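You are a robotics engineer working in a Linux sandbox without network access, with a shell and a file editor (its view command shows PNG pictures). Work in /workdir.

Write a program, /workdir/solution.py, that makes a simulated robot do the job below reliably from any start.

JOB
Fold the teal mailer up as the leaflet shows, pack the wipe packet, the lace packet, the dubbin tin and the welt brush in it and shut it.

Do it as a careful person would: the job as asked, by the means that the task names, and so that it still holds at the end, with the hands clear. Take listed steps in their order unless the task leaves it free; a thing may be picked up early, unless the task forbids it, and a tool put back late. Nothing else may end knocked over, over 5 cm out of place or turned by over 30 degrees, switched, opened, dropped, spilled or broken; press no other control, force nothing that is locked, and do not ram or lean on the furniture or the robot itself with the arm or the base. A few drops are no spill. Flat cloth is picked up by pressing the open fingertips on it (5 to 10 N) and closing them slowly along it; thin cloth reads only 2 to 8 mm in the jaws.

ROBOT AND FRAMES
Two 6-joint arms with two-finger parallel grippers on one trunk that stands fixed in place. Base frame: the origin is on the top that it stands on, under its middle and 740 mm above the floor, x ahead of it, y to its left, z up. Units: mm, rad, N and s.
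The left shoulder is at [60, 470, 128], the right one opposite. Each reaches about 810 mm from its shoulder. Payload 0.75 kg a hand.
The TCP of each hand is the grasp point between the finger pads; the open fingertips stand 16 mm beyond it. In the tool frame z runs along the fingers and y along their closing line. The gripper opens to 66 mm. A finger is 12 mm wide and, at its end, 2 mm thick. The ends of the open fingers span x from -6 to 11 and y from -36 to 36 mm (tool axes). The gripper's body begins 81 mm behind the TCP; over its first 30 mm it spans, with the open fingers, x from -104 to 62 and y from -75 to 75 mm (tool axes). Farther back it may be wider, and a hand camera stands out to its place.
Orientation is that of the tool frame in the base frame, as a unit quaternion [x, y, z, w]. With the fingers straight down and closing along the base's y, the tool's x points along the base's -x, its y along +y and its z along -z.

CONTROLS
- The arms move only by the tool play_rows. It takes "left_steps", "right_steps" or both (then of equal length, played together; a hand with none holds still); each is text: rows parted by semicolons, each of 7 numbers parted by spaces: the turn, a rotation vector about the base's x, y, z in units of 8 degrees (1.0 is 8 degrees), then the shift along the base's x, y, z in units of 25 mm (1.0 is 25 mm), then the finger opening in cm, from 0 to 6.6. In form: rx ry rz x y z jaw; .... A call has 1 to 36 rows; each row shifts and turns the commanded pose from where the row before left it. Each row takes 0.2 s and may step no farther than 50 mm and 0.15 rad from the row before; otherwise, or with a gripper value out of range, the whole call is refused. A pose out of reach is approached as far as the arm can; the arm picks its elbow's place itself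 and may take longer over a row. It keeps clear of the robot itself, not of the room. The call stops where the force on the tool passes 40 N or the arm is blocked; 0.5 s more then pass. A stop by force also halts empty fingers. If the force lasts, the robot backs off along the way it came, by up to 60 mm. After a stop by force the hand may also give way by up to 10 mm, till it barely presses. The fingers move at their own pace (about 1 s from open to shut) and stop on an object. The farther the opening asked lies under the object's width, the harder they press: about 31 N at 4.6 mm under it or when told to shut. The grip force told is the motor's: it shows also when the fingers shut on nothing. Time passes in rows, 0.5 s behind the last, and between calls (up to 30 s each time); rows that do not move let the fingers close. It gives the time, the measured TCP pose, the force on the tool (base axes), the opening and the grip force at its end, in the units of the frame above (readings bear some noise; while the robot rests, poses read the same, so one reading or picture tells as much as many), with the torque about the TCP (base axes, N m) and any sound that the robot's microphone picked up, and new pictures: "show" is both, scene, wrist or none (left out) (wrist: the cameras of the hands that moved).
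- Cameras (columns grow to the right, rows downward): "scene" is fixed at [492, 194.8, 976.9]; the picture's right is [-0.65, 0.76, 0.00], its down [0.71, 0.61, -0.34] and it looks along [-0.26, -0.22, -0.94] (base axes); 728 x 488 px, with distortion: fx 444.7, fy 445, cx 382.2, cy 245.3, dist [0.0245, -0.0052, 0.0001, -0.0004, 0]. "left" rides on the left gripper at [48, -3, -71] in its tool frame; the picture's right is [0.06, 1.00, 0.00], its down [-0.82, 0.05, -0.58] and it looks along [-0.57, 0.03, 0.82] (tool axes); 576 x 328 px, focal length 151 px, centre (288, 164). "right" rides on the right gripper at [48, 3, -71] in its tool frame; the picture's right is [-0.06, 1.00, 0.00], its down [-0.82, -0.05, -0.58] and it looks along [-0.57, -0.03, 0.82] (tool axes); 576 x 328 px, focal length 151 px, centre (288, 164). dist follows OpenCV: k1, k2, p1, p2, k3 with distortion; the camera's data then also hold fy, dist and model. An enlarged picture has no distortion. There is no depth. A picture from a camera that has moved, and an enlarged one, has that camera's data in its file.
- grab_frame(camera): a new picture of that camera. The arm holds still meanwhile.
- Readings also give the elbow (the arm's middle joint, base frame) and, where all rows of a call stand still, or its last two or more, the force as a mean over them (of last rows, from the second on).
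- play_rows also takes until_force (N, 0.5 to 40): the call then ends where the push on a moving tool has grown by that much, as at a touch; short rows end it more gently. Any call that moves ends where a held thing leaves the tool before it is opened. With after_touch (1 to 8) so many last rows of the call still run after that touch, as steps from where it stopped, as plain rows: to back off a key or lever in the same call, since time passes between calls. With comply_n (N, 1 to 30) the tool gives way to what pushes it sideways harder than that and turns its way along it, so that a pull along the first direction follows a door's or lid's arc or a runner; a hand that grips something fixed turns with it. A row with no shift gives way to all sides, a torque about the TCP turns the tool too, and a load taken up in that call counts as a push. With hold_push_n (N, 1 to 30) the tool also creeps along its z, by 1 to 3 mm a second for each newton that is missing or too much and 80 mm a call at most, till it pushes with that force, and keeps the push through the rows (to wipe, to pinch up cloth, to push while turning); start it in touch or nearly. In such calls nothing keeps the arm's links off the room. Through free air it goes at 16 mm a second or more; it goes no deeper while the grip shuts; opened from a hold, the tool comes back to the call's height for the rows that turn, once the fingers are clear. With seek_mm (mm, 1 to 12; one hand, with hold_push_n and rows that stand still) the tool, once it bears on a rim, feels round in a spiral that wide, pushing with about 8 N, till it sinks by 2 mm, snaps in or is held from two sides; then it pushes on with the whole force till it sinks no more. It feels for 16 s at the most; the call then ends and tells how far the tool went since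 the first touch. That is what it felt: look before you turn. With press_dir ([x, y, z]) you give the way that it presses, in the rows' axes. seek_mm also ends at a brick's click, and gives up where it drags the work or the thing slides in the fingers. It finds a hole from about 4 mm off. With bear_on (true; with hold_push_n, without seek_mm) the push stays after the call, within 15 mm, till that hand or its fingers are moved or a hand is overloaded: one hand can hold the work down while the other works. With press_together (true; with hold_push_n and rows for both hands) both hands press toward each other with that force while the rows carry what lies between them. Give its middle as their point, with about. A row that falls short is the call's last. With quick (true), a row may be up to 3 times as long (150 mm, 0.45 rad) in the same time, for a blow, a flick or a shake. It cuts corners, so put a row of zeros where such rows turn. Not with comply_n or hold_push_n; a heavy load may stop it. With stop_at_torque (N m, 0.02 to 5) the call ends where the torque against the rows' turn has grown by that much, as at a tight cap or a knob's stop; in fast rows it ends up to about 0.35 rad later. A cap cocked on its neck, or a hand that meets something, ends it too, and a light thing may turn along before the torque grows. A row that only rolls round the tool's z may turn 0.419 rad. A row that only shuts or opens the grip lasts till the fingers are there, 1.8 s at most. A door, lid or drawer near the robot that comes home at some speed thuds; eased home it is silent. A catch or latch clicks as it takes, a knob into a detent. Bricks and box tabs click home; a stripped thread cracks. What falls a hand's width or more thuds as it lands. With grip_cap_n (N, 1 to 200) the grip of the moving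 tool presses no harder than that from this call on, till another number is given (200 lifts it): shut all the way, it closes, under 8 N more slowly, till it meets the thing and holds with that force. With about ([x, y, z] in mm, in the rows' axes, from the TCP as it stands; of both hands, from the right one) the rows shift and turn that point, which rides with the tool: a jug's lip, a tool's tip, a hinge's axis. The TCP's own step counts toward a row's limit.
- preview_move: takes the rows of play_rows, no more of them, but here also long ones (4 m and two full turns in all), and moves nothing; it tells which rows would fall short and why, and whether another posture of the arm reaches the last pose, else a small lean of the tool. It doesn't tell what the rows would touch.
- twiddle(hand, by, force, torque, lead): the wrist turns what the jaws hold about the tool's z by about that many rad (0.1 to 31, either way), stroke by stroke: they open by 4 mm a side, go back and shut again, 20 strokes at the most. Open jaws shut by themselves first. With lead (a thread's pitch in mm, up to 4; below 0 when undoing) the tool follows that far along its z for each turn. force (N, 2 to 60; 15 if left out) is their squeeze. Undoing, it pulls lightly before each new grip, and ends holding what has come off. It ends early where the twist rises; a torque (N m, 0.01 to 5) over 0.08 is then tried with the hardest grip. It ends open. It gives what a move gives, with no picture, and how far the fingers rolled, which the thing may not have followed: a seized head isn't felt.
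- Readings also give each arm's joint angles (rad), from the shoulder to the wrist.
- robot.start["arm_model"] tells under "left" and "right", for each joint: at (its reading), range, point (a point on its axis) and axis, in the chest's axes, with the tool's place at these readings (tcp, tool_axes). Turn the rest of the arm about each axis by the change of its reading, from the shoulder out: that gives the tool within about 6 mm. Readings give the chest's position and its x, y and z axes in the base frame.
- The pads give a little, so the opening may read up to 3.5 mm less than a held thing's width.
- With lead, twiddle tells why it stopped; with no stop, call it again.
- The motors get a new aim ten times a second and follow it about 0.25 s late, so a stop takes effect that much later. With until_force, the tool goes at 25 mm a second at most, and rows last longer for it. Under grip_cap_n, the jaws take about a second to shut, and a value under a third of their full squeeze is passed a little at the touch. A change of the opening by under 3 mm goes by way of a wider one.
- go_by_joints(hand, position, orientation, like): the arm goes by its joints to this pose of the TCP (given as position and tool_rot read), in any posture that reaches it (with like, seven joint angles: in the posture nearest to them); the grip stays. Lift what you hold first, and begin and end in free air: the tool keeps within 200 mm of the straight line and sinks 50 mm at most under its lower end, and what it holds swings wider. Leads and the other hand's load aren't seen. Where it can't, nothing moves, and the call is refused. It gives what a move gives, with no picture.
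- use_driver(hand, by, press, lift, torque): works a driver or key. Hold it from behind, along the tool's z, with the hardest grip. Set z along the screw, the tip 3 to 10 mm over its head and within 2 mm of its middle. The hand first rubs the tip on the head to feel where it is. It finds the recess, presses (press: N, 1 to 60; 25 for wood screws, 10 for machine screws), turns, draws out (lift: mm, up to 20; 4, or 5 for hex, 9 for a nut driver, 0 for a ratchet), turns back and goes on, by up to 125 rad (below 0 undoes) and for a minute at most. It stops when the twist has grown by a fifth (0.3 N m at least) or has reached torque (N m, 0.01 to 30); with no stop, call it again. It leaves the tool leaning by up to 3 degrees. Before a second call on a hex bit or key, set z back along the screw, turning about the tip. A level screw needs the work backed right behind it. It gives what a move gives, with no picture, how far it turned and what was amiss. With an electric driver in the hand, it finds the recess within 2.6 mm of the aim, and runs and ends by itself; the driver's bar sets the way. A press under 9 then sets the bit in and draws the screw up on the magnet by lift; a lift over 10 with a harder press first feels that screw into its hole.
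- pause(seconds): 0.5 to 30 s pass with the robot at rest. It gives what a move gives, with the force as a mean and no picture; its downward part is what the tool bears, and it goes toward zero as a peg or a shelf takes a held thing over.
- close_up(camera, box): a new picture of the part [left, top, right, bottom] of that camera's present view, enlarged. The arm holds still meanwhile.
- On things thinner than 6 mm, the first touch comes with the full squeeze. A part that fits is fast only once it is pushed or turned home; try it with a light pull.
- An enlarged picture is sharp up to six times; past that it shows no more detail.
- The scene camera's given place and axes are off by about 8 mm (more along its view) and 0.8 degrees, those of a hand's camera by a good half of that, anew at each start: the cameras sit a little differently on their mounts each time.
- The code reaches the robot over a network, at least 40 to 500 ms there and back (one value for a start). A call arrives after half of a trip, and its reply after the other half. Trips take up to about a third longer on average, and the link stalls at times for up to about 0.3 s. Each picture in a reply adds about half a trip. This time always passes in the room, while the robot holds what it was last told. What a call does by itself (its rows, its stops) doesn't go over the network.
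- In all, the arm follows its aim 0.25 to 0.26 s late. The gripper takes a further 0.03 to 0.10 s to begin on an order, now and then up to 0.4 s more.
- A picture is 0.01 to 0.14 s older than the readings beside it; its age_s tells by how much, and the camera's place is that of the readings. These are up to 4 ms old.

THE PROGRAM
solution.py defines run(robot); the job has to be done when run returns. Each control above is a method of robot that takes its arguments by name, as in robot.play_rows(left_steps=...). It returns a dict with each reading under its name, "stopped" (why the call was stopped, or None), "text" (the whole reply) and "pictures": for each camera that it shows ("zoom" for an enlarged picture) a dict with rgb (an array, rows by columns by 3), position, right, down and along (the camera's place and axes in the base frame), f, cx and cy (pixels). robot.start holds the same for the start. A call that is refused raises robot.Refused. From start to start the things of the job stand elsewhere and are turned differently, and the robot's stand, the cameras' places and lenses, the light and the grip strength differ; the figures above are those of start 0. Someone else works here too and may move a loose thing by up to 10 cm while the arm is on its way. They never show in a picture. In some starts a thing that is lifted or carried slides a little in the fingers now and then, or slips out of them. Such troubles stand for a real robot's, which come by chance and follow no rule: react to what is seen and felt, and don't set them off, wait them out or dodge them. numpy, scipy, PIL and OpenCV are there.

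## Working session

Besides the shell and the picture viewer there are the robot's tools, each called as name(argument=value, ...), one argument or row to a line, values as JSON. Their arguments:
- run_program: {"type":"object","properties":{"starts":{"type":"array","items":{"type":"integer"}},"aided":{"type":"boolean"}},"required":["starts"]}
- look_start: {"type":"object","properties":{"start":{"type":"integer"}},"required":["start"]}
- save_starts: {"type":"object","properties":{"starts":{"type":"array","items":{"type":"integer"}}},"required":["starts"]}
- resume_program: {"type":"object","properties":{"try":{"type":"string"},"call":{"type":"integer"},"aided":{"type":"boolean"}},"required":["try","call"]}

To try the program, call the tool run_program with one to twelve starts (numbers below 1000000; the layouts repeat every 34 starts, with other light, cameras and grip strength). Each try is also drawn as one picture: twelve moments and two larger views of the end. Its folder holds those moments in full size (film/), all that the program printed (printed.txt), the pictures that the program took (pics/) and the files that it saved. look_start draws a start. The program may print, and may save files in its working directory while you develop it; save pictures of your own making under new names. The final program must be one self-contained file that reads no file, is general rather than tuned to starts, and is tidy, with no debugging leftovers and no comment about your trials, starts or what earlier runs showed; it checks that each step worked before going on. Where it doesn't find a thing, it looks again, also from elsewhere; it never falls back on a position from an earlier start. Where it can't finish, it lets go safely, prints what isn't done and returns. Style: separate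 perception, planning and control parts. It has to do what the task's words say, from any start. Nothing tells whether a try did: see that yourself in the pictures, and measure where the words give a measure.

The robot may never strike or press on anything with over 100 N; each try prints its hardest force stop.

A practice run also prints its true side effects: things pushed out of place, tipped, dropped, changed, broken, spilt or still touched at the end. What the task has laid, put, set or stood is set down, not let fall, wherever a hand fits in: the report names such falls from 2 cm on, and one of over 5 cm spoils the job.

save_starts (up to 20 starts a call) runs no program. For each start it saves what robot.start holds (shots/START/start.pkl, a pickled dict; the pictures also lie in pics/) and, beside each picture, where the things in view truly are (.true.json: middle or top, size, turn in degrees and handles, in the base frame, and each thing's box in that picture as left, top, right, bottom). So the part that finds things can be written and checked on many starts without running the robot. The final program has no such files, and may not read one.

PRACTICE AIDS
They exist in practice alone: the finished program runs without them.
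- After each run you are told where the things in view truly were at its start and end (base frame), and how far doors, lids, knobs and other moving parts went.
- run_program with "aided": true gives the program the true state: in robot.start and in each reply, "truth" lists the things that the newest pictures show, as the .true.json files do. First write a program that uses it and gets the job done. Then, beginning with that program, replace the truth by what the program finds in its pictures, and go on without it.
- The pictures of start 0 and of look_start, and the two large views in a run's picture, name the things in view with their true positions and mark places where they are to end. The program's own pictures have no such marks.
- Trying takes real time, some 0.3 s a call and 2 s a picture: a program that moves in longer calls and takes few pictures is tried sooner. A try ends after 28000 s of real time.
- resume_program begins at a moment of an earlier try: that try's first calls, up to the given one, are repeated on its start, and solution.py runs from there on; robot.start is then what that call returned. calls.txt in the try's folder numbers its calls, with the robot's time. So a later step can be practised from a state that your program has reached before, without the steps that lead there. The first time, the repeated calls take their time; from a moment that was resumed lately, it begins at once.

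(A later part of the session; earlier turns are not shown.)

```bash
cd /workdir && wc -l src/* && cat src/8_steps.py
```

```text
  112 src/1_geometry.py
  130 src/2_model.py
  247 src/3_perception.py
  100 src/4_things.py
  315 src/5_control.py
  303 src/6_planning.py
  122 src/7_lookout.py
  493 src/8_steps.py
 1822 total
# ======================================================================================
# The job's steps
#
# Each step looks first, does what is missing, and raises Trouble unless it then sees its result.
# ======================================================================================


def anywhere(name, low, high, step):
    return [{name: angle} for angle in np.arange(low, high + 0.1, step)]


def side_shapes(side):
    """How a side may stand: flat, more or less creased, or rolled in."""
    shapes = [(outer, min(bend, 50), max(bend - 50, 0)) for outer, bend in product(range(0, 81, 10), range(0, 121, 12))]
    return [{name + SIGN[side]: angle for name, angle in zip(("outer", "top", "inner"), shape)} for shape in shapes + [(90, 81, 99)]]


def expect(condition, complaint):
    if not condition:
        raise Trouble(complaint)


def is_near(place, goal, distance, degrees):
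    return np.linalg.norm(place[:2, 3] - goal[:2, 3]) < distance and abs(yaw_of(inverse(goal) @ place)) < np.radians(degrees)


class Job:
    def __init__(self, robot):
        self.rig = Rig(robot)
        self.lookout = Lookout(self.rig)
        self.mailer, self.look = self.lookout.mailer, self.lookout.look
        self.loose = list(self.lookout.things)
        self.clicks_before = {}  # the count of clicks before each side was rolled

    def angle(self, name, side=None):
        return self.mailer.angles[name + SIGN.get(side, "")]

    # ---- moves that many steps share

    def go(self, sides, ways, settle=False, **options):
        """Move one hand or both along ways in the mailer's frame; `ways` may be a function of the side."""
        sides = np.atleast_1d(sides).tolist()
        plan = {side: ways(side) if callable(ways) else ways for side in sides}
        self.rig.move({side: [placed(way, side, self.mailer.place) for way in plan[side]] for side in sides}, **options)
        if settle:
            self.rig.settle(sides)

    def shifted(self, side, step, **more):
        """The way to a step from the hand's present goal."""
        here = placed(Way(inverse(self.mailer.place) @ self.rig.arm[side].goal), side, np.eye(4))
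        return Way(pose(step) @ here.pose, **more)

    def away(self, sides=SIDES):
        self.go(sides, lambda side: [self.shifted(side, UP * max(1, 120 - put(self.rig.arm[side].goal, TIP)[2]))])
        self.go(sides, [vantage()], speed=200)

    def grasp(self, side, ways, least, most):
        """Go through the ways with open jaws, shut them, and check by their width that they hold something."""
        self.go(side, ways, settle=True)
        self.go(side, [Way(jaw=0)], hold=3, grip_cap_n=200)
        expect(least < self.rig.arm[side].width < most, f"the {HAND[side]} hand closed to {self.rig.arm[side].width} mm")

    def let_go(self, side, jaw):
        self.go(side, [Way(rows=2), Way(jaw=jaw)], hold=3)
        self.go(side, [self.shifted(side, 60 * UP)])

    def take_front_wall(self, side, Y=22):
        self.grasp(side, [on_front_wall(self.angle("front"), 95, 40, Y, swing=True), on_front_wall(self.angle("front"), 42, 40, Y)], 0.3, 6)

    def take_side_wall(self, side, X=0):
        self.grasp(side, [on_side_wall(36, 105, X, swing=True), on_side_wall(36, 30, X)], 5, 13)

    def retreat(self):
        """After trouble: set down what is held, let go, and back both hands out along their fingers."""
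        for side, arm in self.rig.arm.items():
            moves = [lambda: self.rig.move({side: [Way(rows=2), Way(jaw=max(arm.jaw, arm.width + 14))]}, hold=3, grip_cap_n=200),
                     lambda: self.rig.move({side: [Way(arm.goal @ pose(-55 * UP))]}, speed=60),
                     lambda: self.away(side)]
            if arm.jaw == 0 and arm.width > 18:
                moves.insert(0, lambda: self.go(side, [self.shifted(side, UP * (4 - arm.tip()[2]))], until_force=8))
            for move in moves:
                try:
                    move()
                except Trouble as trouble:
                    print(f"while backing off: {trouble}")

    # ---- getting ready

    def survey(self):
        self.lookout.find_blank()
        self.lookout.calibrate()
        self.lookout.calibrate_scene()

    def clear_space(self):
        self.lookout.find_things(self.loose)
        areas = working_areas(self.mailer.place)
        for thing in self.loose:
            if room_around(thing, areas) < 10:
                side = self.pick_up(thing)
                place = parking_place(thing, self.rig.arm[side], areas, self.beside(thing))
                self.convey(side, pose(CARRY_HEIGHT * UP) @ place)
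                self.set_down(thing, side, place)

    def slide(self, goal):
        """Slide the blank under both hands' fingertips; they slip on it, so each stroke is made longer than the way left."""
        press = pinning(0, 110, (0.25, 0), 8, EY)
        for stretch in (1, 1.4, 1.4, 1.4, 1.4, 1.4):
            start = self.mailer.place
            self.go(SIDES, press)
            self.mailer.place = blend(start, goal, stretch)
            self.go(SIDES, [press[-1], replace(press[-2], rows=8)], speed=50, spin=0.25, hold=2)
            self.away()
            self.mailer.place = blend(start, goal, 0.65 * stretch)
            self.look()
            if is_near(self.mailer.place, goal, 9, 3):
                return

    def drag(self, goal):
        """Slide the mailer by its left side wall or, until that stands, by its front wall."""
        side = LEFT if self.is_rolled(LEFT) else RIGHT
        (self.take_side_wall if side == LEFT else self.take_front_wall)(side)
        self.rig.move({side: [Way(goal @ inverse(self.mailer.place) @ self.rig.arm[side].goal)]}, speed=70)
        self.mailer.place = goal
        self.rig.settle([side])
        self.let_go(side, 30)
        self.away(side)
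        self.look()

    def bring(self, goal, distance=9, degrees=3):
        """Bring the mailer to a place, unless it lies that near to it."""
        if not is_near(self.mailer.place, goal, distance, degrees):
            (self.drag if self.angle("front") > 60 else self.slide)(goal)
            expect(is_near(self.mailer.place, goal, 12, 5), "the mailer did not get to its place")

    def centre_blank(self):
        self.away()
        self.look()
        self.bring(FOLDING_PLACE)

    # ---- folding

    def fold_back_ear(self, side):
        doubt = anywhere("back ear" + SIGN[side], 0, 112, 7)
        self.look(doubt)
        self.bring(FOLDING_PLACE, 25, 9)
        if self.angle("back ear", side) < 14:
            self.go(side, [nip_back_ear(0, 100, swing=True), nip_back_ear(0, 12), nip_back_ear(0, 5, speed=25)], settle=True)
            self.go(side, [nip_back_ear(0, speed=15), nip_back_ear(0, force=18, rows=2)])
            self.go(side, [nip_back_ear(0, 0, 18, True)], hold=2, grip_cap_n=9)
            self.go(side, [nip_back_ear(angle, 0, 20, True) for angle in (12.5, 25, 37.5, 50)], spin=0.4)
            self.go(side, [nip_back_ear(50, 1, 0, True, rows=2), nip_back_ear(50, 3), nip_back_ear(50, 4)], hold=2, grip_cap_n=200)
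            self.go(side, [nip_back_ear(50, 12), nip_back_ear(25, 70)])
< truncated lines 203-247 >
...t(self.angle("front") >= 77, "the front wall sprang back")

    def fold_front_ear(self, side):
        doubt = anywhere("front ear" + SIGN[side], -60, 110, 10)
        self.look(doubt)
        if self.angle("front ear", side) < 80:
            self.bring(FOLDING_PLACE, 25, 9)
            self.take_front_wall(-side, 40)
            self.go(-side, [Way(push=-12 * UP, rows=2)])
            self.go(side, front_ear_sweep(self.angle("front")))
            self.let_go(-side, 40)
            self.away()
            self.look(doubt)
            expect(self.angle("front ear", side) >= 80, "the ear sprang back")

    def is_creased(self, side):
        return self.angle("outer", side) > 30 and self.angle("top", side) + self.angle("inner", side) > 30

    def is_rolled(self, side):
        return self.angle("outer", side) > 84 and self.angle("top", side) + self.angle("inner", side) > 160

    def crease_side(self, side):
        """The other hand tilts the mailer for the fingers to get under the flat side, and then holds it down."""
        self.look(side_shapes(side))
        if self.is_creased(side):
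            return
        self.bring(ROLLING_PLACE, 25, 9)
        if self.is_rolled(-side):
            self.take_side_wall(-side)
            holding, line = on_side_wall(0), (OUTER * EY, -EX, 7.5)
        else:
            self.take_front_wall(-side)
            holding, line = on_front_wall(self.angle("front"), 42, 0), (-290 * EX, -EY, 8.5)
        if self.angle("outer", side) < 20:
            self.go(-side, [tipped(holding, *line)], speed=50, settle=True)
        self.go(side, [behind_side(35, 0, 0, 110, swing=True), behind_side(7.5, 0, 0, 71)], settle=True)
        self.go(side, [behind_side(8.5, 0, 0, 45, speed=40)])
        self.go(-side, [holding, replace(holding, push=-14 * UP, rows=2)], speed=40)
        self.go(side, side_sweep(), speed=50)
        self.let_go(-side, 36)
        self.away()
        self.look(side_shapes(side))
        expect(self.is_creased(side), "the side wall's top is not creased")

    def raise_back_wall(self):
        """Ends with the right hand holding the wall up by its ear."""
        self.go(LEFT, pinning(-14, 42, (-0.05, -0.05), 18, EY - EX, 40), hold=1)
        self.look(anywhere("back", 0, 60, 3))
        start = self.angle("back")
        self.grasp(RIGHT, [raising_back_wall(start, 30, 100, swing=True), raising_back_wall(start, 30)], 0.3, 6)
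        self.go(RIGHT, [raising_back_wall(back) for back in (*np.linspace(start, 62, 9)[1:], 65)], speed=40, grip_cap_n=20)
        self.go(LEFT, [self.shifted(LEFT, 6 * UP, rows=2), self.shifted(LEFT, (15, 15, 40)), self.shifted(LEFT, (25, 45, 125)), vantage()])
        self.go(RIGHT, [raising_back_wall(back) for back in (72, 78)], speed=40)
        self.mailer.angles["back"] = 72
        self.straighten_back_wall()

    def straighten_back_wall(self):
        arm = self.rig.arm[RIGHT]
        for _ in range(4):
            self.look(anywhere("back", 50, 100, 2))
            short = 87.5 - self.angle("back")
            if abs(short) < 1.5 and arm.push[2] < 0:
                return
            turned = hinged(put(self.mailer.place, BACK * EX), self.mailer.place[:3, 1], np.radians(short)) @ arm.true()
            self.rig.move({RIGHT: [Way(pose(arm.lag()[2] * UP) @ turned, push=(1, 0, -6), rows=2)]}, speed=30)
        expect(abs(short) < 4, "the back wall does not stand upright")

    def roll_side(self, side):
        """Roll a creased side over the ears and squeeze it until its tabs take; the other hand holds the box."""
        arm = self.rig.arm[side]
        self.clicks_before[side] = self.rig.clicks
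        ready, roll = rolling_side()
        self.go(side, ready, settle=True)
        self.go(side, roll, speed=50, grip_cap_n=200)
        for _ in range(4):
            self.go(side, [on_side_wall(22, 20)], speed=40, hold=2)
            self.go(side, [on_side_wall(0, 20)], hold=4)
            if arm.width < 10.5:
                break
        expect(arm.width < 10.5, "the inner wall did not come down")
        self.go(side, [on_side_wall(26, 20)], hold=2)
        self.go(side, [on_side_wall(26, 90)])
        self.let_go(-side, 26)
        self.away()
        self.look(side_shapes(side), anywhere("back", 40, 94, 3))
        expect(self.is_rolled(side), "the side sprang open")

    def seat_tabs(self, side):
        """Press a rolled side's top down until both its tabs have clicked into the floor."""
        self.look(side_shapes(side))
        expect(self.is_rolled(side), "the side has sprung open")
        self.go(side, [on_side_top(50, swing=True), on_side_top(8)], settle=True)
        self.go(side, [on_side_top(1, speed=25)])
        for force in (13, 17, 21):
            self.go(side, [on_side_top(0, force, rows=3)], hold=2)
            if self.rig.clicks >= self.clicks_before[side] + 2:
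                break
        self.go(side, [on_side_top(0, rows=3), on_side_top(50)])
        self.away(side)
        expect(self.rig.clicks >= self.clicks_before[side] + 2, "the tabs did not click")

    def roll_first_side(self):
        self.look(side_shapes(LEFT), anywhere("back", 0, 90, 3))
        if not self.is_rolled(LEFT):
            self.bring(RAISING_PLACE, 6)
            self.raise_back_wall()
            self.roll_side(LEFT)

    def roll_second_side(self):
        self.look(side_shapes(RIGHT))
        if not self.is_rolled(RIGHT):
            self.bring(ROLLING_PLACE, 25, 9)
            self.take_side_wall(LEFT)
            self.go(LEFT, [Way(push=-12 * UP, rows=2)])
            self.look()
            self.roll_side(RIGHT)

    # ---- packing

    def beside(self, thing):
        return [other for other in self.loose if other is not thing and other.place is not None]

    def pick_up(self, thing):
        """Take a thing from the table and lift it a little; returns the side of the hand that holds it."""
        self.lookout.find_things([thing])
        side = LEFT if thing.place[1, 3] > 0 else RIGHT
        arm = self.rig.arm[side]

        def over(place, height, jaw=66, **more):
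            return Way(pose(height * UP) @ place @ GRIP, jaw, **more)

        for _ in range(3):
            options = grips(thing, arm, self.beside(thing))
            expect(options, f"the {thing.name} is out of reach")
            grip, thing.place = options[0], None
            self.go(side, [self.shifted(side, UP * max(1, 120 - arm.tip()[2]))])
            self.rig.move({side: [over(grip, 110, swing=True), over(grip, 40)]})
            self.rig.settle([side])
            thing.place = self.lookout.sight(thing, side, grip, 110)
            expect(thing.place is not None, f"the {thing.name} is not where it was")
            seen = min(grips(thing, arm, []), key=lambda place: abs(yaw_of(inverse(grip) @ place)), default=None)
            if seen is not None and is_near(seen, grip, 20, 12):
                break
        else:
            raise Trouble(f"the {thing.name} does not keep its place")
        thing.place = None
        opening = min(66, thing.size[1] + 24)
        self.rig.move({side: [over(seen, 24, opening)]})
        self.rig.settle([side])
        self.rig.move({side: [over(seen, 0, opening)]}, speed=50)
        expect(arm.lag()[2] > -6, f"the fingers came down on the {thing.name}")
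        self.rig.move({side: [Way(jaw=0)]}, hold=3, grip_cap_n=200)
        expect(-6 < arm.width - thing.size[1] < 3, f"the fingers missed the {thing.name}")
        self.rig.move({side: [over(seen, CARRY_HEIGHT, 0)]}, speed=80)
        thing.place = seen
        return side

    def convey(self, side, goal):
        """Carry the held thing level to a frame, turning it the way round that the wrist can."""
        arm = self.rig.arm[side]
        start = arm.goal @ inverse(GRIP)
        half_turned = arm.true((arm.aim + arm.reach(goal @ GRIP)) / 2) @ inverse(GRIP)
        middle = pose((start[:3, 3] + goal[:3, 3]) / 2, turn(UP, yaw_of(half_turned)))
        self.rig.move({side: [Way(middle @ GRIP), Way(goal @ GRIP)]})

    def set_down(self, thing, side, place):
        arm = self.rig.arm[side]
        expect(arm.width > thing.size[1] - 6, f"the {thing.name} slipped out")
        self.rig.move({side: [Way(pose(8 * UP) @ place @ GRIP)]}, speed=60)
        self.rig.settle([side], 1.5)
        self.rig.move({side: [Way(pose(-1.5 * UP) @ place @ GRIP, speed=30), Way(jaw=min(66, thing.size[1] + 9))]}, hold=3)
        self.rig.move({side: [Way(pose(40 * UP) @ place @ GRIP), Way(pose(75 * UP) @ place @ GRIP, 66)]}, speed=80)
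        thing.place = self.lookout.sight(thing, side, place, 20)
        expect(thing.place is not None, f"the {thing.name} does not lie where it was put")

    def pack(self, name):
        thing = next(thing for thing in self.loose if thing.name == name)
        self.look()
        self.bring(SHUTTING_PLACE, 12, 4)
        side = self.pick_up(thing)
        place = self.mailer.place @ PACKING[name]
        waiting = self.mailer.place @ pose([0, 250 * side, CARRY_HEIGHT])
        self.convey(side, waiting)
        self.rig.move({side: [Way(self.mailer.place @ pose([0, 160 * side, 80]) @ GRIP), Way(pose((80 - place[2, 3]) * UP) @ place @ GRIP)]})
        self.set_down(thing, side, place)
        self.loose.remove(thing)
        self.away(side)

    # ---- shutting

    def lid_angles(self):
        return anywhere("lid", 0, 105, 3), anywhere("tuck", 0, 100, 10), *(anywhere("wing" + sign, 0, 100, 10) for sign in SIGN.values())

    def crease_tuck(self):
        self.look(*self.lid_angles())
        if self.angle("tuck") < 42:
            self.bring(SHUTTING_PLACE, 12, 4)
            self.take_side_wall(LEFT, 30)
            self.go(LEFT, [Way(push=-15 * UP, rows=2)])
            self.look()
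            angles, start = self.mailer.angles, self.angle("tuck")
            self.grasp(RIGHT, [on_tuck(angles, start, 40, 70, swing=True), on_tuck(angles, start, 40)], 0.3, 6)
            self.go(RIGHT, [on_tuck(angles, tuck) for tuck in (*np.linspace(start, 120, 7)[1:], 120, 90, 60)], spin=0.5)
            self.go(RIGHT, [on_tuck(angles, 60, 30)], hold=2)
            self.go(RIGHT, [on_tuck(angles, 60, 30, 60)])
            self.let_go(LEFT, 30)
            self.away()
            self.look(*self.lid_angles())
            expect(self.angle("tuck") >= 42, "the tuck flap sprang back")

    def wings_are_in(self):
        return self.angle("lid") > 35 and min(self.angle("wing", side) for side in SIDES) > 75

    def fold_wings(self):
        """Crease the lid by its flat wings, fold these, and lower the lid until they stand inside the side walls."""
        self.look(*self.lid_angles())
        if self.wings_are_in():
            return
        self.bring(SHUTTING_PLACE, 7, 3)
        angles, lid = dict(self.mailer.angles), self.angle("lid")
        self.go(SIDES, lambda side: [on_wing(angles, self.angle("wing", side), lid, 40, back, swing=bool(back)) for back in (70, 0)], settle=True)
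        self.go(SIDES, [Way(jaw=0)], hold=4, grip_cap_n=200)
        expect(all(arm.width > 0.3 for arm in self.rig.arm.values()), "the fingers missed a wing")
        if lid < 30:
            stages = [(0, a, 4) for a in (20, 35, 50, 65, 76, 84, 84)] + [(0, 70, 2), (0, 55, 2), (5, 40, 2), (20, 28, 2), (45, 22, 2)]
            self.go(SIDES, [on_wing(angles, wing, lid, down=down) for wing, lid, down in stages], spin=0.5)
        self.go(SIDES, [on_wing(angles, wing, 20, down=3) for wing in (60, 72, 84, 90, 95)], spin=0.5)
        self.go(SIDES, [on_wing(angles, 95, lid, down=3) for lid in (27, 34, 41, 47)], spin=0.4)
        self.go(SIDES, [on_wing(angles, 90, 47, rows=2), on_wing(angles, 90, 47, 14)], hold=3)
        self.go(SIDES, [on_wing(angles, *p) for p in ((90, 46, 14, 20), (90, 42, 14, 45), (50, 30, 14, 80))])
        self.away()
        self.look(*self.lid_angles())
        expect(self.wings_are_in(), "the wings are not inside")

    def shut_lid(self):
        """Lead the tuck flap in behind the front wall, and press the lid home."""
        self.look(*self.lid_angles())
        angles, lid, tuck = dict(self.mailer.angles), self.angle("lid"), self.angle("tuck")
        approach, press = backstop()
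        self.go(LEFT, approach, settle=True)
        self.go(LEFT, press)
        self.go(RIGHT, [astride_tuck(angles, lid, tuck, 50, swing=True), astride_tuck(angles, lid, tuck, 6)], settle=True)
        stages = ((lid, tuck), (lid + 2, 68), (52, 80), (55, 92), (58, 102), (61, 108), (66, 108), (71, 106), (76, 103), (79, 100))
        self.rig.follow(RIGHT, [placed(astride_tuck(angles, *stage), RIGHT, self.mailer.place) for stage in stages])
        self.go(RIGHT, [pressing_lid(angles, 79, 3, dip=60, jaw=38, rows=4), pressing_lid(angles, 82, 3, rows=4)], speed=50)
        self.go(RIGHT, [pressing_lid(angles, 96, 5), pressing_lid(angles, 96, 11, rows=2)], speed=40, hold=2)
        self.go(RIGHT, [pressing_lid(angles, 96, rows=2), pressing_lid(angles, 96, height=70)])
        self.go(LEFT, [self.shifted(LEFT, (-3, 0, 4), rows=2), self.shifted(LEFT, (-12, 20, 20)), self.shifted(LEFT, (-15, 70, 90))])
        self.away()
        self.rig.take(self.rig.robot.pause(seconds=5))
        self.look(*self.lid_angles())
        expect(self.angle("back") + self.angle("lid") > 174, "the lid stands open")

    def steps(self):
        yield "find the blank", self.survey
        yield "make room", self.clear_space
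        yield "slide the blank between the hands", self.centre_blank
        for side in SIDES:
            yield f"fold the {HAND[side]} back ear", partial(self.fold_back_ear, side)
        yield "fold the front wall", self.fold_front_wall
        for side in SIDES:
            yield f"fold the {HAND[side]} front ear", partial(self.fold_front_ear, side)
        yield "crease the left side", partial(self.crease_side, LEFT)
        yield "raise the back wall and roll the left side in", self.roll_first_side
        yield "seat the left tabs", partial(self.seat_tabs, LEFT)
        yield "crease the right side", partial(self.crease_side, RIGHT)
        yield "roll the right side in", self.roll_second_side
        yield "seat the right tabs", partial(self.seat_tabs, RIGHT)
        for name in PACKING:
            yield f"pack the {name}", partial(self.pack, name)
        yield "fold the tuck flap", self.crease_tuck
        yield "fold the wings in", self.fold_wings
        yield "shut the lid", self.shut_lid


TRIES = 4


def attempt(job, title, step):
    for _ in range(TRIES):
        try:
            step()
            return True
        except Trouble as trouble:
            print(f"{title}: {trouble}")
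            job.retreat()
    return False


def run(robot):
    job = Job(robot)
    steps = list(job.steps())
    for done, (title, step) in enumerate(steps):
        if not attempt(job, title, step):
            print("Not done:", "; ".join(title for title, _ in steps[done:]))
            return
    print("The mailer is folded, packed and shut.")
```

```bash
cd /workdir && cat src/5_control.py src/1_geometry.py
```

```text
# ======================================================================================
# Control: the arms' kinematics, and moving their soft joints
# ======================================================================================

UPPER_ARM, FOREARM, WRIST, ELBOW_BEND = 305.85, 300.0, 199.7, 1.3748
FLANGE = np.array([[0, 0, 1.0], [0, 1, 0], [-1, 0, 0]])
LOWEST = np.array([-3.03, -1.79, 0.06, -3.03, -1.81, -3.03])
HIGHEST = np.array([3.03, 1.2, 3.08, 3.03, 2.18, 3.03])
EASY = np.array([0.9, 0.3, 1.2, 0, 1.6, 0])  # of an arm's postures, the one nearest to this is taken
STIFFNESS = np.array([45, 265, 227, 25, 70, 10.0])  # N m a rad
PLAY = np.array([3.5, 10.5, 8.5, 4, 4.5, 3]) / 1000  # how far friction holds each joint back
TIP = np.array([0, 0, 16.0])  # the fingertips in the tool frame
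# How far off the joints' zeros, the arm's foot and the camera's mount may be.
ERROR_SIGMA = np.r_[0.008, 0.01, 0.01, [0.03] * 3, [2] * 3, [0.01] * 3, 4, 4, 5, [0.008] * 3]


def shoulder(side):
    return np.array([60, 470 * side, 128.0])


def chain(side, q):
    """The tool's pose, and a point on each joint's axis with its direction."""
    waist = turn(UP, -side * q[0])
    elbow = shoulder(side) + waist @ turn(EY, q[1] - ELBOW_BEND) @ EX * UPPER_ARM
    forearm = waist @ turn(EY, q[1] + q[2] - np.pi / 2)
    wrist = elbow + forearm[:, 0] * FOREARM
    rolled = forearm @ turn(EX, -side * q[3])
    bent = rolled @ turn(EY, q[4])
    R = bent @ turn(EX, -side * q[5]) @ FLANGE
    points = np.array([shoulder(side), shoulder(side), elbow, wrist, wrist, wrist])
    axes = np.array([-side * UP, waist[:, 1], waist[:, 1], -side * forearm[:, 0], rolled[:, 1], -side * bent[:, 0]])
    return pose(wrist + R[:, 2] * WRIST, R), points, axes


def solve_joints(side, T, near):
    """The joint angles nearest to `near` that give the tool pose T, or None where it is too far."""
    wrist = T[:3, 3] - T[:3, 2] * WRIST - shoulder(side)
    span = np.linalg.norm(wrist)
    if span > UPPER_ARM + FOREARM - 0.5:
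        return None
    heading, rise = np.arctan2(wrist[1], wrist[0]), np.arctan2(wrist[2], np.hypot(*wrist[:2]))
    upper = rise + np.arccos((UPPER_ARM**2 + span**2 - FOREARM**2) / (2 * UPPER_ARM * span))
    lower = rise - np.arccos((FOREARM**2 + span**2 - UPPER_ARM**2) / (2 * FOREARM * span))
    W = (turn(UP, heading) @ turn(EY, -lower)).T @ T[:3, :3] @ FLANGE.T
    postures = []
    for s in (1, -1):
        roll, twirl = np.arctan2(s * W[1, 0], -s * W[2, 0]), np.arctan2(s * W[0, 1], s * W[0, 2])
        bend = s * np.arccos(np.clip(W[0, 0], -1, 1))
        q = np.array([-side * heading, ELBOW_BEND - upper, np.pi / 2 - ELBOW_BEND + upper - lower, -side * roll, bend, -side * twirl])
        q[[3, 5]] += 2 * np.pi * np.round((near - q)[[3, 5]] / (2 * np.pi))
        postures.append(q)
    return min(postures, key=lambda q: np.abs(q - near) @ [1, 1, 1, 1, 3, 1])


def tool_at(tip, z, y, finger=0.0):
    """The tool pose that puts the point `finger` mm along y from between the fingertips at `tip`."""
    R = frame(z, y)
    return pose(np.asarray(tip, float) - R @ (TIP + finger * EY), R)


@dataclass
class Way:
    """One goal of a hand; what is None stays as it is."""

    pose: np.ndarray = None
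    jaw: float = None
    push: np.ndarray = (0, 0, 0)  # the force that the hand is to exert there
    finger: float = 0.0  # where along the tool's y that force acts
    speed: float = None
    swing: bool = False  # straight through the joints' angles, not through space
    rows: int = 0  # the least number of rows; if given, the jaws go gradually too


class Arm:
    """One arm: its readings, its calibration, and what it has been told."""

    def __init__(self, side, reply):
        self.side, self.name = side, HAND[side]
        self.errors = np.zeros(len(ERROR_SIGMA))
        self.read(reply)
        self.rest_here()
        self.jaw = min(self.width, 66)
        self.mount = inverse(self.reading) @ told_pose(reply["pictures"][self.name])

    def read(self, reply):
        self.reading = pose(reply[self.name + "_position"], Rotation.from_quat(reply[self.name + "_tool_rot"]).as_matrix())
        self.q = np.delete(np.array(reply[self.name + "_joint angles"], float), 2)
        finer = solve_joints(self.side, self.reading, self.q)
        if finer is not None and np.abs(finer - self.q).max() < 0.02:
            self.q = finer
        self.width = reply[self.name + "_gripper_width"]

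    def rest_here(self):
        """Take the measured pose for the commanded one, as the robot does after a stop."""
        self.command, self.goal = self.reading, self.true()
        self.aim = self.loaded = self.q
        self.lead, self.trim, self.push = np.zeros(6), np.zeros(6), np.zeros(4)
        self.adrift = True  # rows then count from a pose that is only roughly known

    def foot(self, errors):
        origin = pose(shoulder(self.side) * [1, 1, 0])
        return origin @ twist(errors[6:12]) @ inverse(origin)

    def true(self, q=None, errors=None):
        """Where the tool truly is at these joint readings."""
        errors = self.errors if errors is None else errors
        return self.foot(errors) @ chain(self.side, (self.q if q is None else q) + errors[:6])[0]

    def camera(self, q=None, errors=None):
        errors = self.errors if errors is None else errors
        return self.true(q, errors) @ self.mount @ twist(errors[12:])

    def tip(self):
        return put(self.true(), TIP)

    def lag(self):
        return put(self.goal, TIP) - self.tip()

    def miss(self):
        tips = TIP + np.outer([0.5, -0.5], EY) * self.jaw
        return np.linalg.norm(put(self.true(), tips) - put(self.goal, tips), axis=1).max()

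    def posture(self, T, near=EASY):
        """The joint readings at which the tool truly has the pose T, or None."""
        q = solve_joints(self.side, inverse(self.foot(self.errors)) @ T, near)
        if q is not None:
            q = q - self.errors[:6]
            if (q > LOWEST).all() and (q < HIGHEST).all():
                return q
        return None

    def reach(self, T, near=EASY):
        q = self.posture(T, near)
        if q is None:
            raise Trouble(f"the {self.name} hand cannot reach {np.round(T[:3, 3])}")
        return q

    def path(self, start, q0, end, swing):
        """The joint angles as a function of the fraction of the way."""
        if swing:
            q1 = self.reach(end)
            return lambda t: q0 + (q1 - q0) * t
        guides = [q0]
        for t in np.arange(1, 9) / 8:
            guides.append(self.reach(blend(start, end, t), guides[-1]))
        return lambda t: self.reach(blend(start, end, t), guides[round(t * 8)])

    def command_for(self, q, push, jaw):
        """Command the pose at which the soft joints stand at q against gravity, friction and the push.

        Returns the step from the previous command, in the units of a row.
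        """
        T, points, axes = chain(self.side, q)
        loaded = q + np.cross(axes, put(T, TIP + push[3] * EY) - points) @ push[:3] / 1000 / STIFFNESS

        def leverage(arm):
            return -np.cross(axes, arm)[:, 2]

        sag = (leverage(points[3] - points) * [0, 22, 27, 0, 0, 0] + leverage(points[2] - points) * [0, 28, 0, 0, 0, 0]) / 1e6
        sag += leverage(T[:3, 2]) * [0, 3, 4, 9, 2, 0] / 1e3
        self.lead = np.clip(self.lead + (loaded - self.loaded) / 0.0015, -1, 1)
        before, self.command = self.command, chain(self.side, loaded - sag + self.trim + self.lead * PLAY)[0]
        self.aim, self.loaded, self.push, self.jaw, self.goal = q, loaded, push, jaw, self.true(q)
        spin = rotvec(self.command[:3, :3] @ before[:3, :3].T)
        return np.r_[np.degrees(spin) / 8, (self.command[:3, 3] - before[:3, 3]) / 25]


class Rig:
    """Both arms and the cameras."""

    def __init__(self, robot):
        self.robot = robot
        self.arm = {side: Arm(side, robot.start) for side in SIDES}
        self.lens = {name: View(picture) for name, picture in robot.start["pictures"].items()}
        self.scene_correction = np.eye(4)
        self.clicks = 0

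    def take(self, reply):
        for arm in self.arm.values():
            arm.read(reply)
        self.clicks += str(reply.get("heard", "")).count("click")
        return reply

    def view(self, side=None, points=None):
        """A picture by a hand's camera, or by the scene camera; if points are given, enlarged to just hold them."""
        name = HAND.get(side, "scene")
        lens = self.lens[name]
        camera = self.arm[side].camera() if side else self.scene_correction @ lens.pose
        if points is None:
            view = View(self.robot.grab_frame(camera=name)["pictures"][name], self.scene_correction)
        else:
            pixels = np.clip(lens.project(points, camera)[0], 0, lens.size)
            half = max(np.ptp(pixels, axis=0) / lens.size) / 2
            half = np.clip(half, 0.1, 0.48) * lens.size
            middle = np.clip((pixels.min(0) + pixels.max(0)) / 2, half, lens.size - half)
            box = [int(v) for v in np.r_[middle - half, middle + half]]
            view = View(self.robot.close_up(camera=name, box=box)["pictures"]["zoom"], self.scene_correction)
        if side:
            told = self.arm[side].reading @ self.arm[side].mount
            view.pose = camera @ inverse(told) @ inverse(self.scene_correction) @ view.pose
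        return view

    def anchor(self, side, command, like):
        """Give an arm its commanded pose outright, which it reaches by its joints."""
        try:
            self.take(self.robot.go_by_joints(
                hand=HAND[side],
                position=command[:3, 3].tolist(),
                orientation=Rotation.from_matrix(command[:3, :3]).as_quat().tolist(),
                like=np.insert(like, 2, 0).tolist(),
            ))
        except self.robot.Refused as refusal:
            self.give_up(str(refusal))

    def give_up(self, why):
        for arm in self.arm.values():
            arm.rest_here()
        raise Trouble(why)

    def jump(self, side, q):
        """Send an arm to these joint angles, even through its wrist's stretched posture."""
        arm = self.arm[side]
        arm.trim = np.zeros(6)
        arm.command_for(q, np.zeros(4), arm.jaw)
        self.anchor(side, arm.command, q)
        arm.adrift = False

    def move(self, ways, speed=150, spin=0.65, hold=0, **options):
        """Lead each hand through its list of ways, the lists in step; `hold` rows of rest follow."""
        for side, (first, *_) in ways.items():
            if first.swing:
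                arm = self.arm[side]
                q = arm.reach(first.pose)
                if arm.adrift or q[4] * arm.aim[4] < 0.1:
                    self.jump(side, q)
        last = {side: (self.arm[side].goal, self.arm[side].aim, self.arm[side].push, self.arm[side].jaw) for side in ways}
        rows = {side: [] for side in ways}
        for i in range(max(map(len, ways.values()))):
            legs, count = {}, 1
            for side, sequence in ways.items():
                way, arm = sequence[min(i, len(sequence) - 1)], self.arm[side]
                start, q0, push0, jaw0 = last[side]
                end, jaw = start if way.pose is None else way.pose, jaw0 if way.jaw is None else way.jaw
                path, push = arm.path(start, q0, end, way.swing), np.r_[way.push, way.finger]
                if way.swing:
                    arm.trim = arm.trim * 0.4
                poses = [chain(side, path(t))[0] for t in np.linspace(0, 1, 9)]
                steps = [inverse(a) @ b for a, b in zip(poses, poses[1:])]
                seconds = 8 * max(max(np.linalg.norm(s[:3, 3]) / (way.speed or speed), np.linalg.norm(rotvec(s[:3, :3])) / spin) for s in steps)
                count = max(count, way.rows, int(np.ceil(seconds / 0.2 - 1e-6)))
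                legs[side] = (path, push0, push, jaw0 if way.rows else jaw, jaw)
                last[side] = (end, path(1), push, jaw)
            for side, (path, push0, push, jaw0, jaw) in legs.items():
                rows[side] += [(path(t), push0 + (push - push0) * t, jaw0 + (jaw - jaw0) * t) for t in np.arange(1, count + 1) / count]
        self.play({side: r + r[-1:] * hold for side, r in rows.items()}, **options)

    def play(self, rows, **options):
        """Play rows of (joint angles, push, jaw opening); raises Trouble if the robot stops short."""
        commands = [{side: arm.command for side, arm in self.arm.items()}]
        text = {side: [] for side in rows}
        for row in zip(*rows.values()):
            steps = {side: self.arm[side].command_for(*goal) for side, goal in zip(rows, row)}
            parts = 1 + int(max(max(np.linalg.norm(s[:3]) / 1.05, np.linalg.norm(s[3:]) / 1.95) for s in steps.values()))
            for side, step in steps.items():
                jaw = np.clip(self.arm[side].jaw / 10, 0, 6.6)
                text[side] += [" ".join(f"{v:.4f}" for v in (*step / parts, jaw))] * parts
            before = commands[-1]
            commands += [{side: blend(before[side], arm.command, (i + 1) / parts) for side, arm in self.arm.items()} for i in range(parts)]
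        done = 0
        while done < len(commands) - 1:
            call = {HAND[side] + "_steps": ";".join(lines[done:done + 36]) for side, lines in text.items()}
            reply = self.take(self.robot.play_rows(**call, **options, show="none"))
            lost = re.search(r"row (\d+) \((\w+) hand\): the held thing left", reply["stopped"] or "")
            short = [str(reply[key]) for key in reply if "out of reach" in key]
            if lost and any(arm.name == lost[2] and arm.jaw > 0 for arm in self.arm.values()):
                # Card has only slid along fingers that were not meant to hold it: take both commands up again.
                done += int(lost[1])
                for side in sorted(SIDES, key=lambda side: side in rows):
                    self.anchor(side, commands[done][side], self.arm[side].q)
            elif reply["stopped"] or short:
                self.give_up(reply["stopped"] or short[0])
            else:
                done += 36

    def settle(self, sides, within=0.7):
        """In free air: work the joints through their friction until the fingertips stand where they should."""
        for _ in range(4):
            off = [self.arm[side] for side in sides if self.arm[side].miss() > within]
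            if not off:
                return
            for arm in off:
                error = arm.aim - arm.q
                far, along = np.abs(error) > 0.0007, arm.lead * np.sign(error) > 0.9
                arm.trim = arm.trim + np.clip(error, -0.015, 0.015) * far * np.where(along, 1, 0.3)
                arm.lead = np.where(far, np.sign(error), arm.lead)
            self.play({arm.side: [(arm.aim, arm.push, arm.jaw)] for arm in off})

    def follow(self, side, ways, within=3.0, tries=3, down=None):
        """Lead the fingertips through the ways against a load that is learnt from how far they trail.

        Only the arm's soft directions need that: round its waist, and upright unless `down` fixes that push.
        """
        arm = self.arm[side]
        for way in ways:
            for _ in range(tries):
                radial = (arm.tip() - shoulder(side)) * [1, 1, 0]
                sideways = np.cross(UP, unit(radial))
                give = radial @ radial / 1000 / STIFFNESS[0]  # mm a newton
                across = np.clip(arm.push[:3] @ sideways + arm.lag() @ sideways / give, -9, 9)
                upward = np.clip(arm.push[2] + 0.7 * arm.lag()[2], -12, 12) if down is None else -down
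                self.move({side: [replace(way, push=across * sideways + upward * UP, rows=2)]})
                if np.hypot(arm.lag() @ sideways, arm.lag()[2] * (down is None)) < within:
                    break


"""Fold a roll-end mailer from its flat blank, pack four things in it and shut it.

Parts: geometry, the mailer's model, perception, arm control, planning, and the job's steps.
Lengths are in mm, forces in N, crease angles in degrees, joint angles in rad.
"""
import re
from dataclasses import dataclass, replace
from functools import partial
from itertools import product

import cv2
import numpy as np
from scipy.spatial.transform import Rotation

# ======================================================================================
# Geometry
# ======================================================================================

LEFT, RIGHT = 1, -1
SIDES = (LEFT, RIGHT)
HAND = {LEFT: "left", RIGHT: "right"}
EX, EY, UP = np.eye(3)


class Trouble(Exception):
    """A step did not go as planned; it may be tried again."""


def sind(angle):
    return np.sin(np.radians(angle))


def cosd(angle):
    return np.cos(np.radians(angle))


def unit(v):
    v = np.asarray(v, float)
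    return v / np.maximum(np.linalg.norm(v, axis=-1, keepdims=True), 1e-9)


def turn(axis, angle):
    """The rotation by `angle` rad about a unit axis."""
    x, y, z = axis
    cross = np.array([[0, -z, y], [z, 0, -x], [-y, x, 0]])
    return np.eye(3) + np.sin(angle) * cross + (1 - np.cos(angle)) * cross @ cross


def rotvec(R):
    return Rotation.from_matrix(R).as_rotvec()


def pose(p=(0, 0, 0), R=np.eye(3)):
    T = np.eye(4)
    T[:3, :3], T[:3, 3] = R, p
    return T


def hinged(point, axis, angle):
    """The motion that turns by `angle` rad about the line through `point`."""
    R = turn(axis, angle)
    return pose(point - R @ point, R)


def planar(x, y, yaw):
    return pose([x, y, 0], turn(UP, yaw))


def yaw_of(T):
    return np.arctan2(T[1, 0], T[0, 0])


def twist(x):
    return pose(x[:3], turn(unit(x[3:6]), np.linalg.norm(x[3:6])))


def inverse(T):
    return pose(-T[:3, :3].T @ T[:3, 3], T[:3, :3].T)


def put(T, points):
    return np.asarray(points, float) @ T[:3, :3].T + T[:3, 3]


def blend(A, B, t):
    """The pose at the fraction t of the straight way from A to B."""
    spin = rotvec(B[:3, :3] @ A[:3, :3].T)
    return pose(A[:3, 3] + (B[:3, 3] - A[:3, 3]) * t, turn(unit(spin), np.linalg.norm(spin) * t) @ A[:3, :3])


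def frame(z, y):
    """Axes with the given z, and y as near to the given one as it can be."""
    z = unit(z)
    y = unit(y - z * np.dot(y, z))
    return np.c_[np.cross(y, z), y, z]


def robust_step(residuals, x, sigma, scale, weight=1.0):
    """One Gauss-Newton step that discounts residuals beyond `scale`; x has a zero-mean prior of width sigma.

    Returns the new x, the residuals there and the covariance of x.
    """
    r = residuals(x)
    J = np.array([(residuals(x + 0.01 * e) - r) / 0.01 for e in np.diag(sigma)]).T.reshape(len(r), len(x))
    step = np.zeros(len(x))
    for width in scale * np.array([3, 3, 1, 1, 1, 1]):
        w = weight / (1 + ((r + J @ step) / width) ** 2)
        information = J.T @ (J * w[:, None]) + np.eye(len(x))
        step = -np.linalg.solve(information, J.T @ (w * r) + x / sigma)
    return x + step * sigma, r + J @ step, np.linalg.inv(information) * np.outer(sigma, sigma)
```

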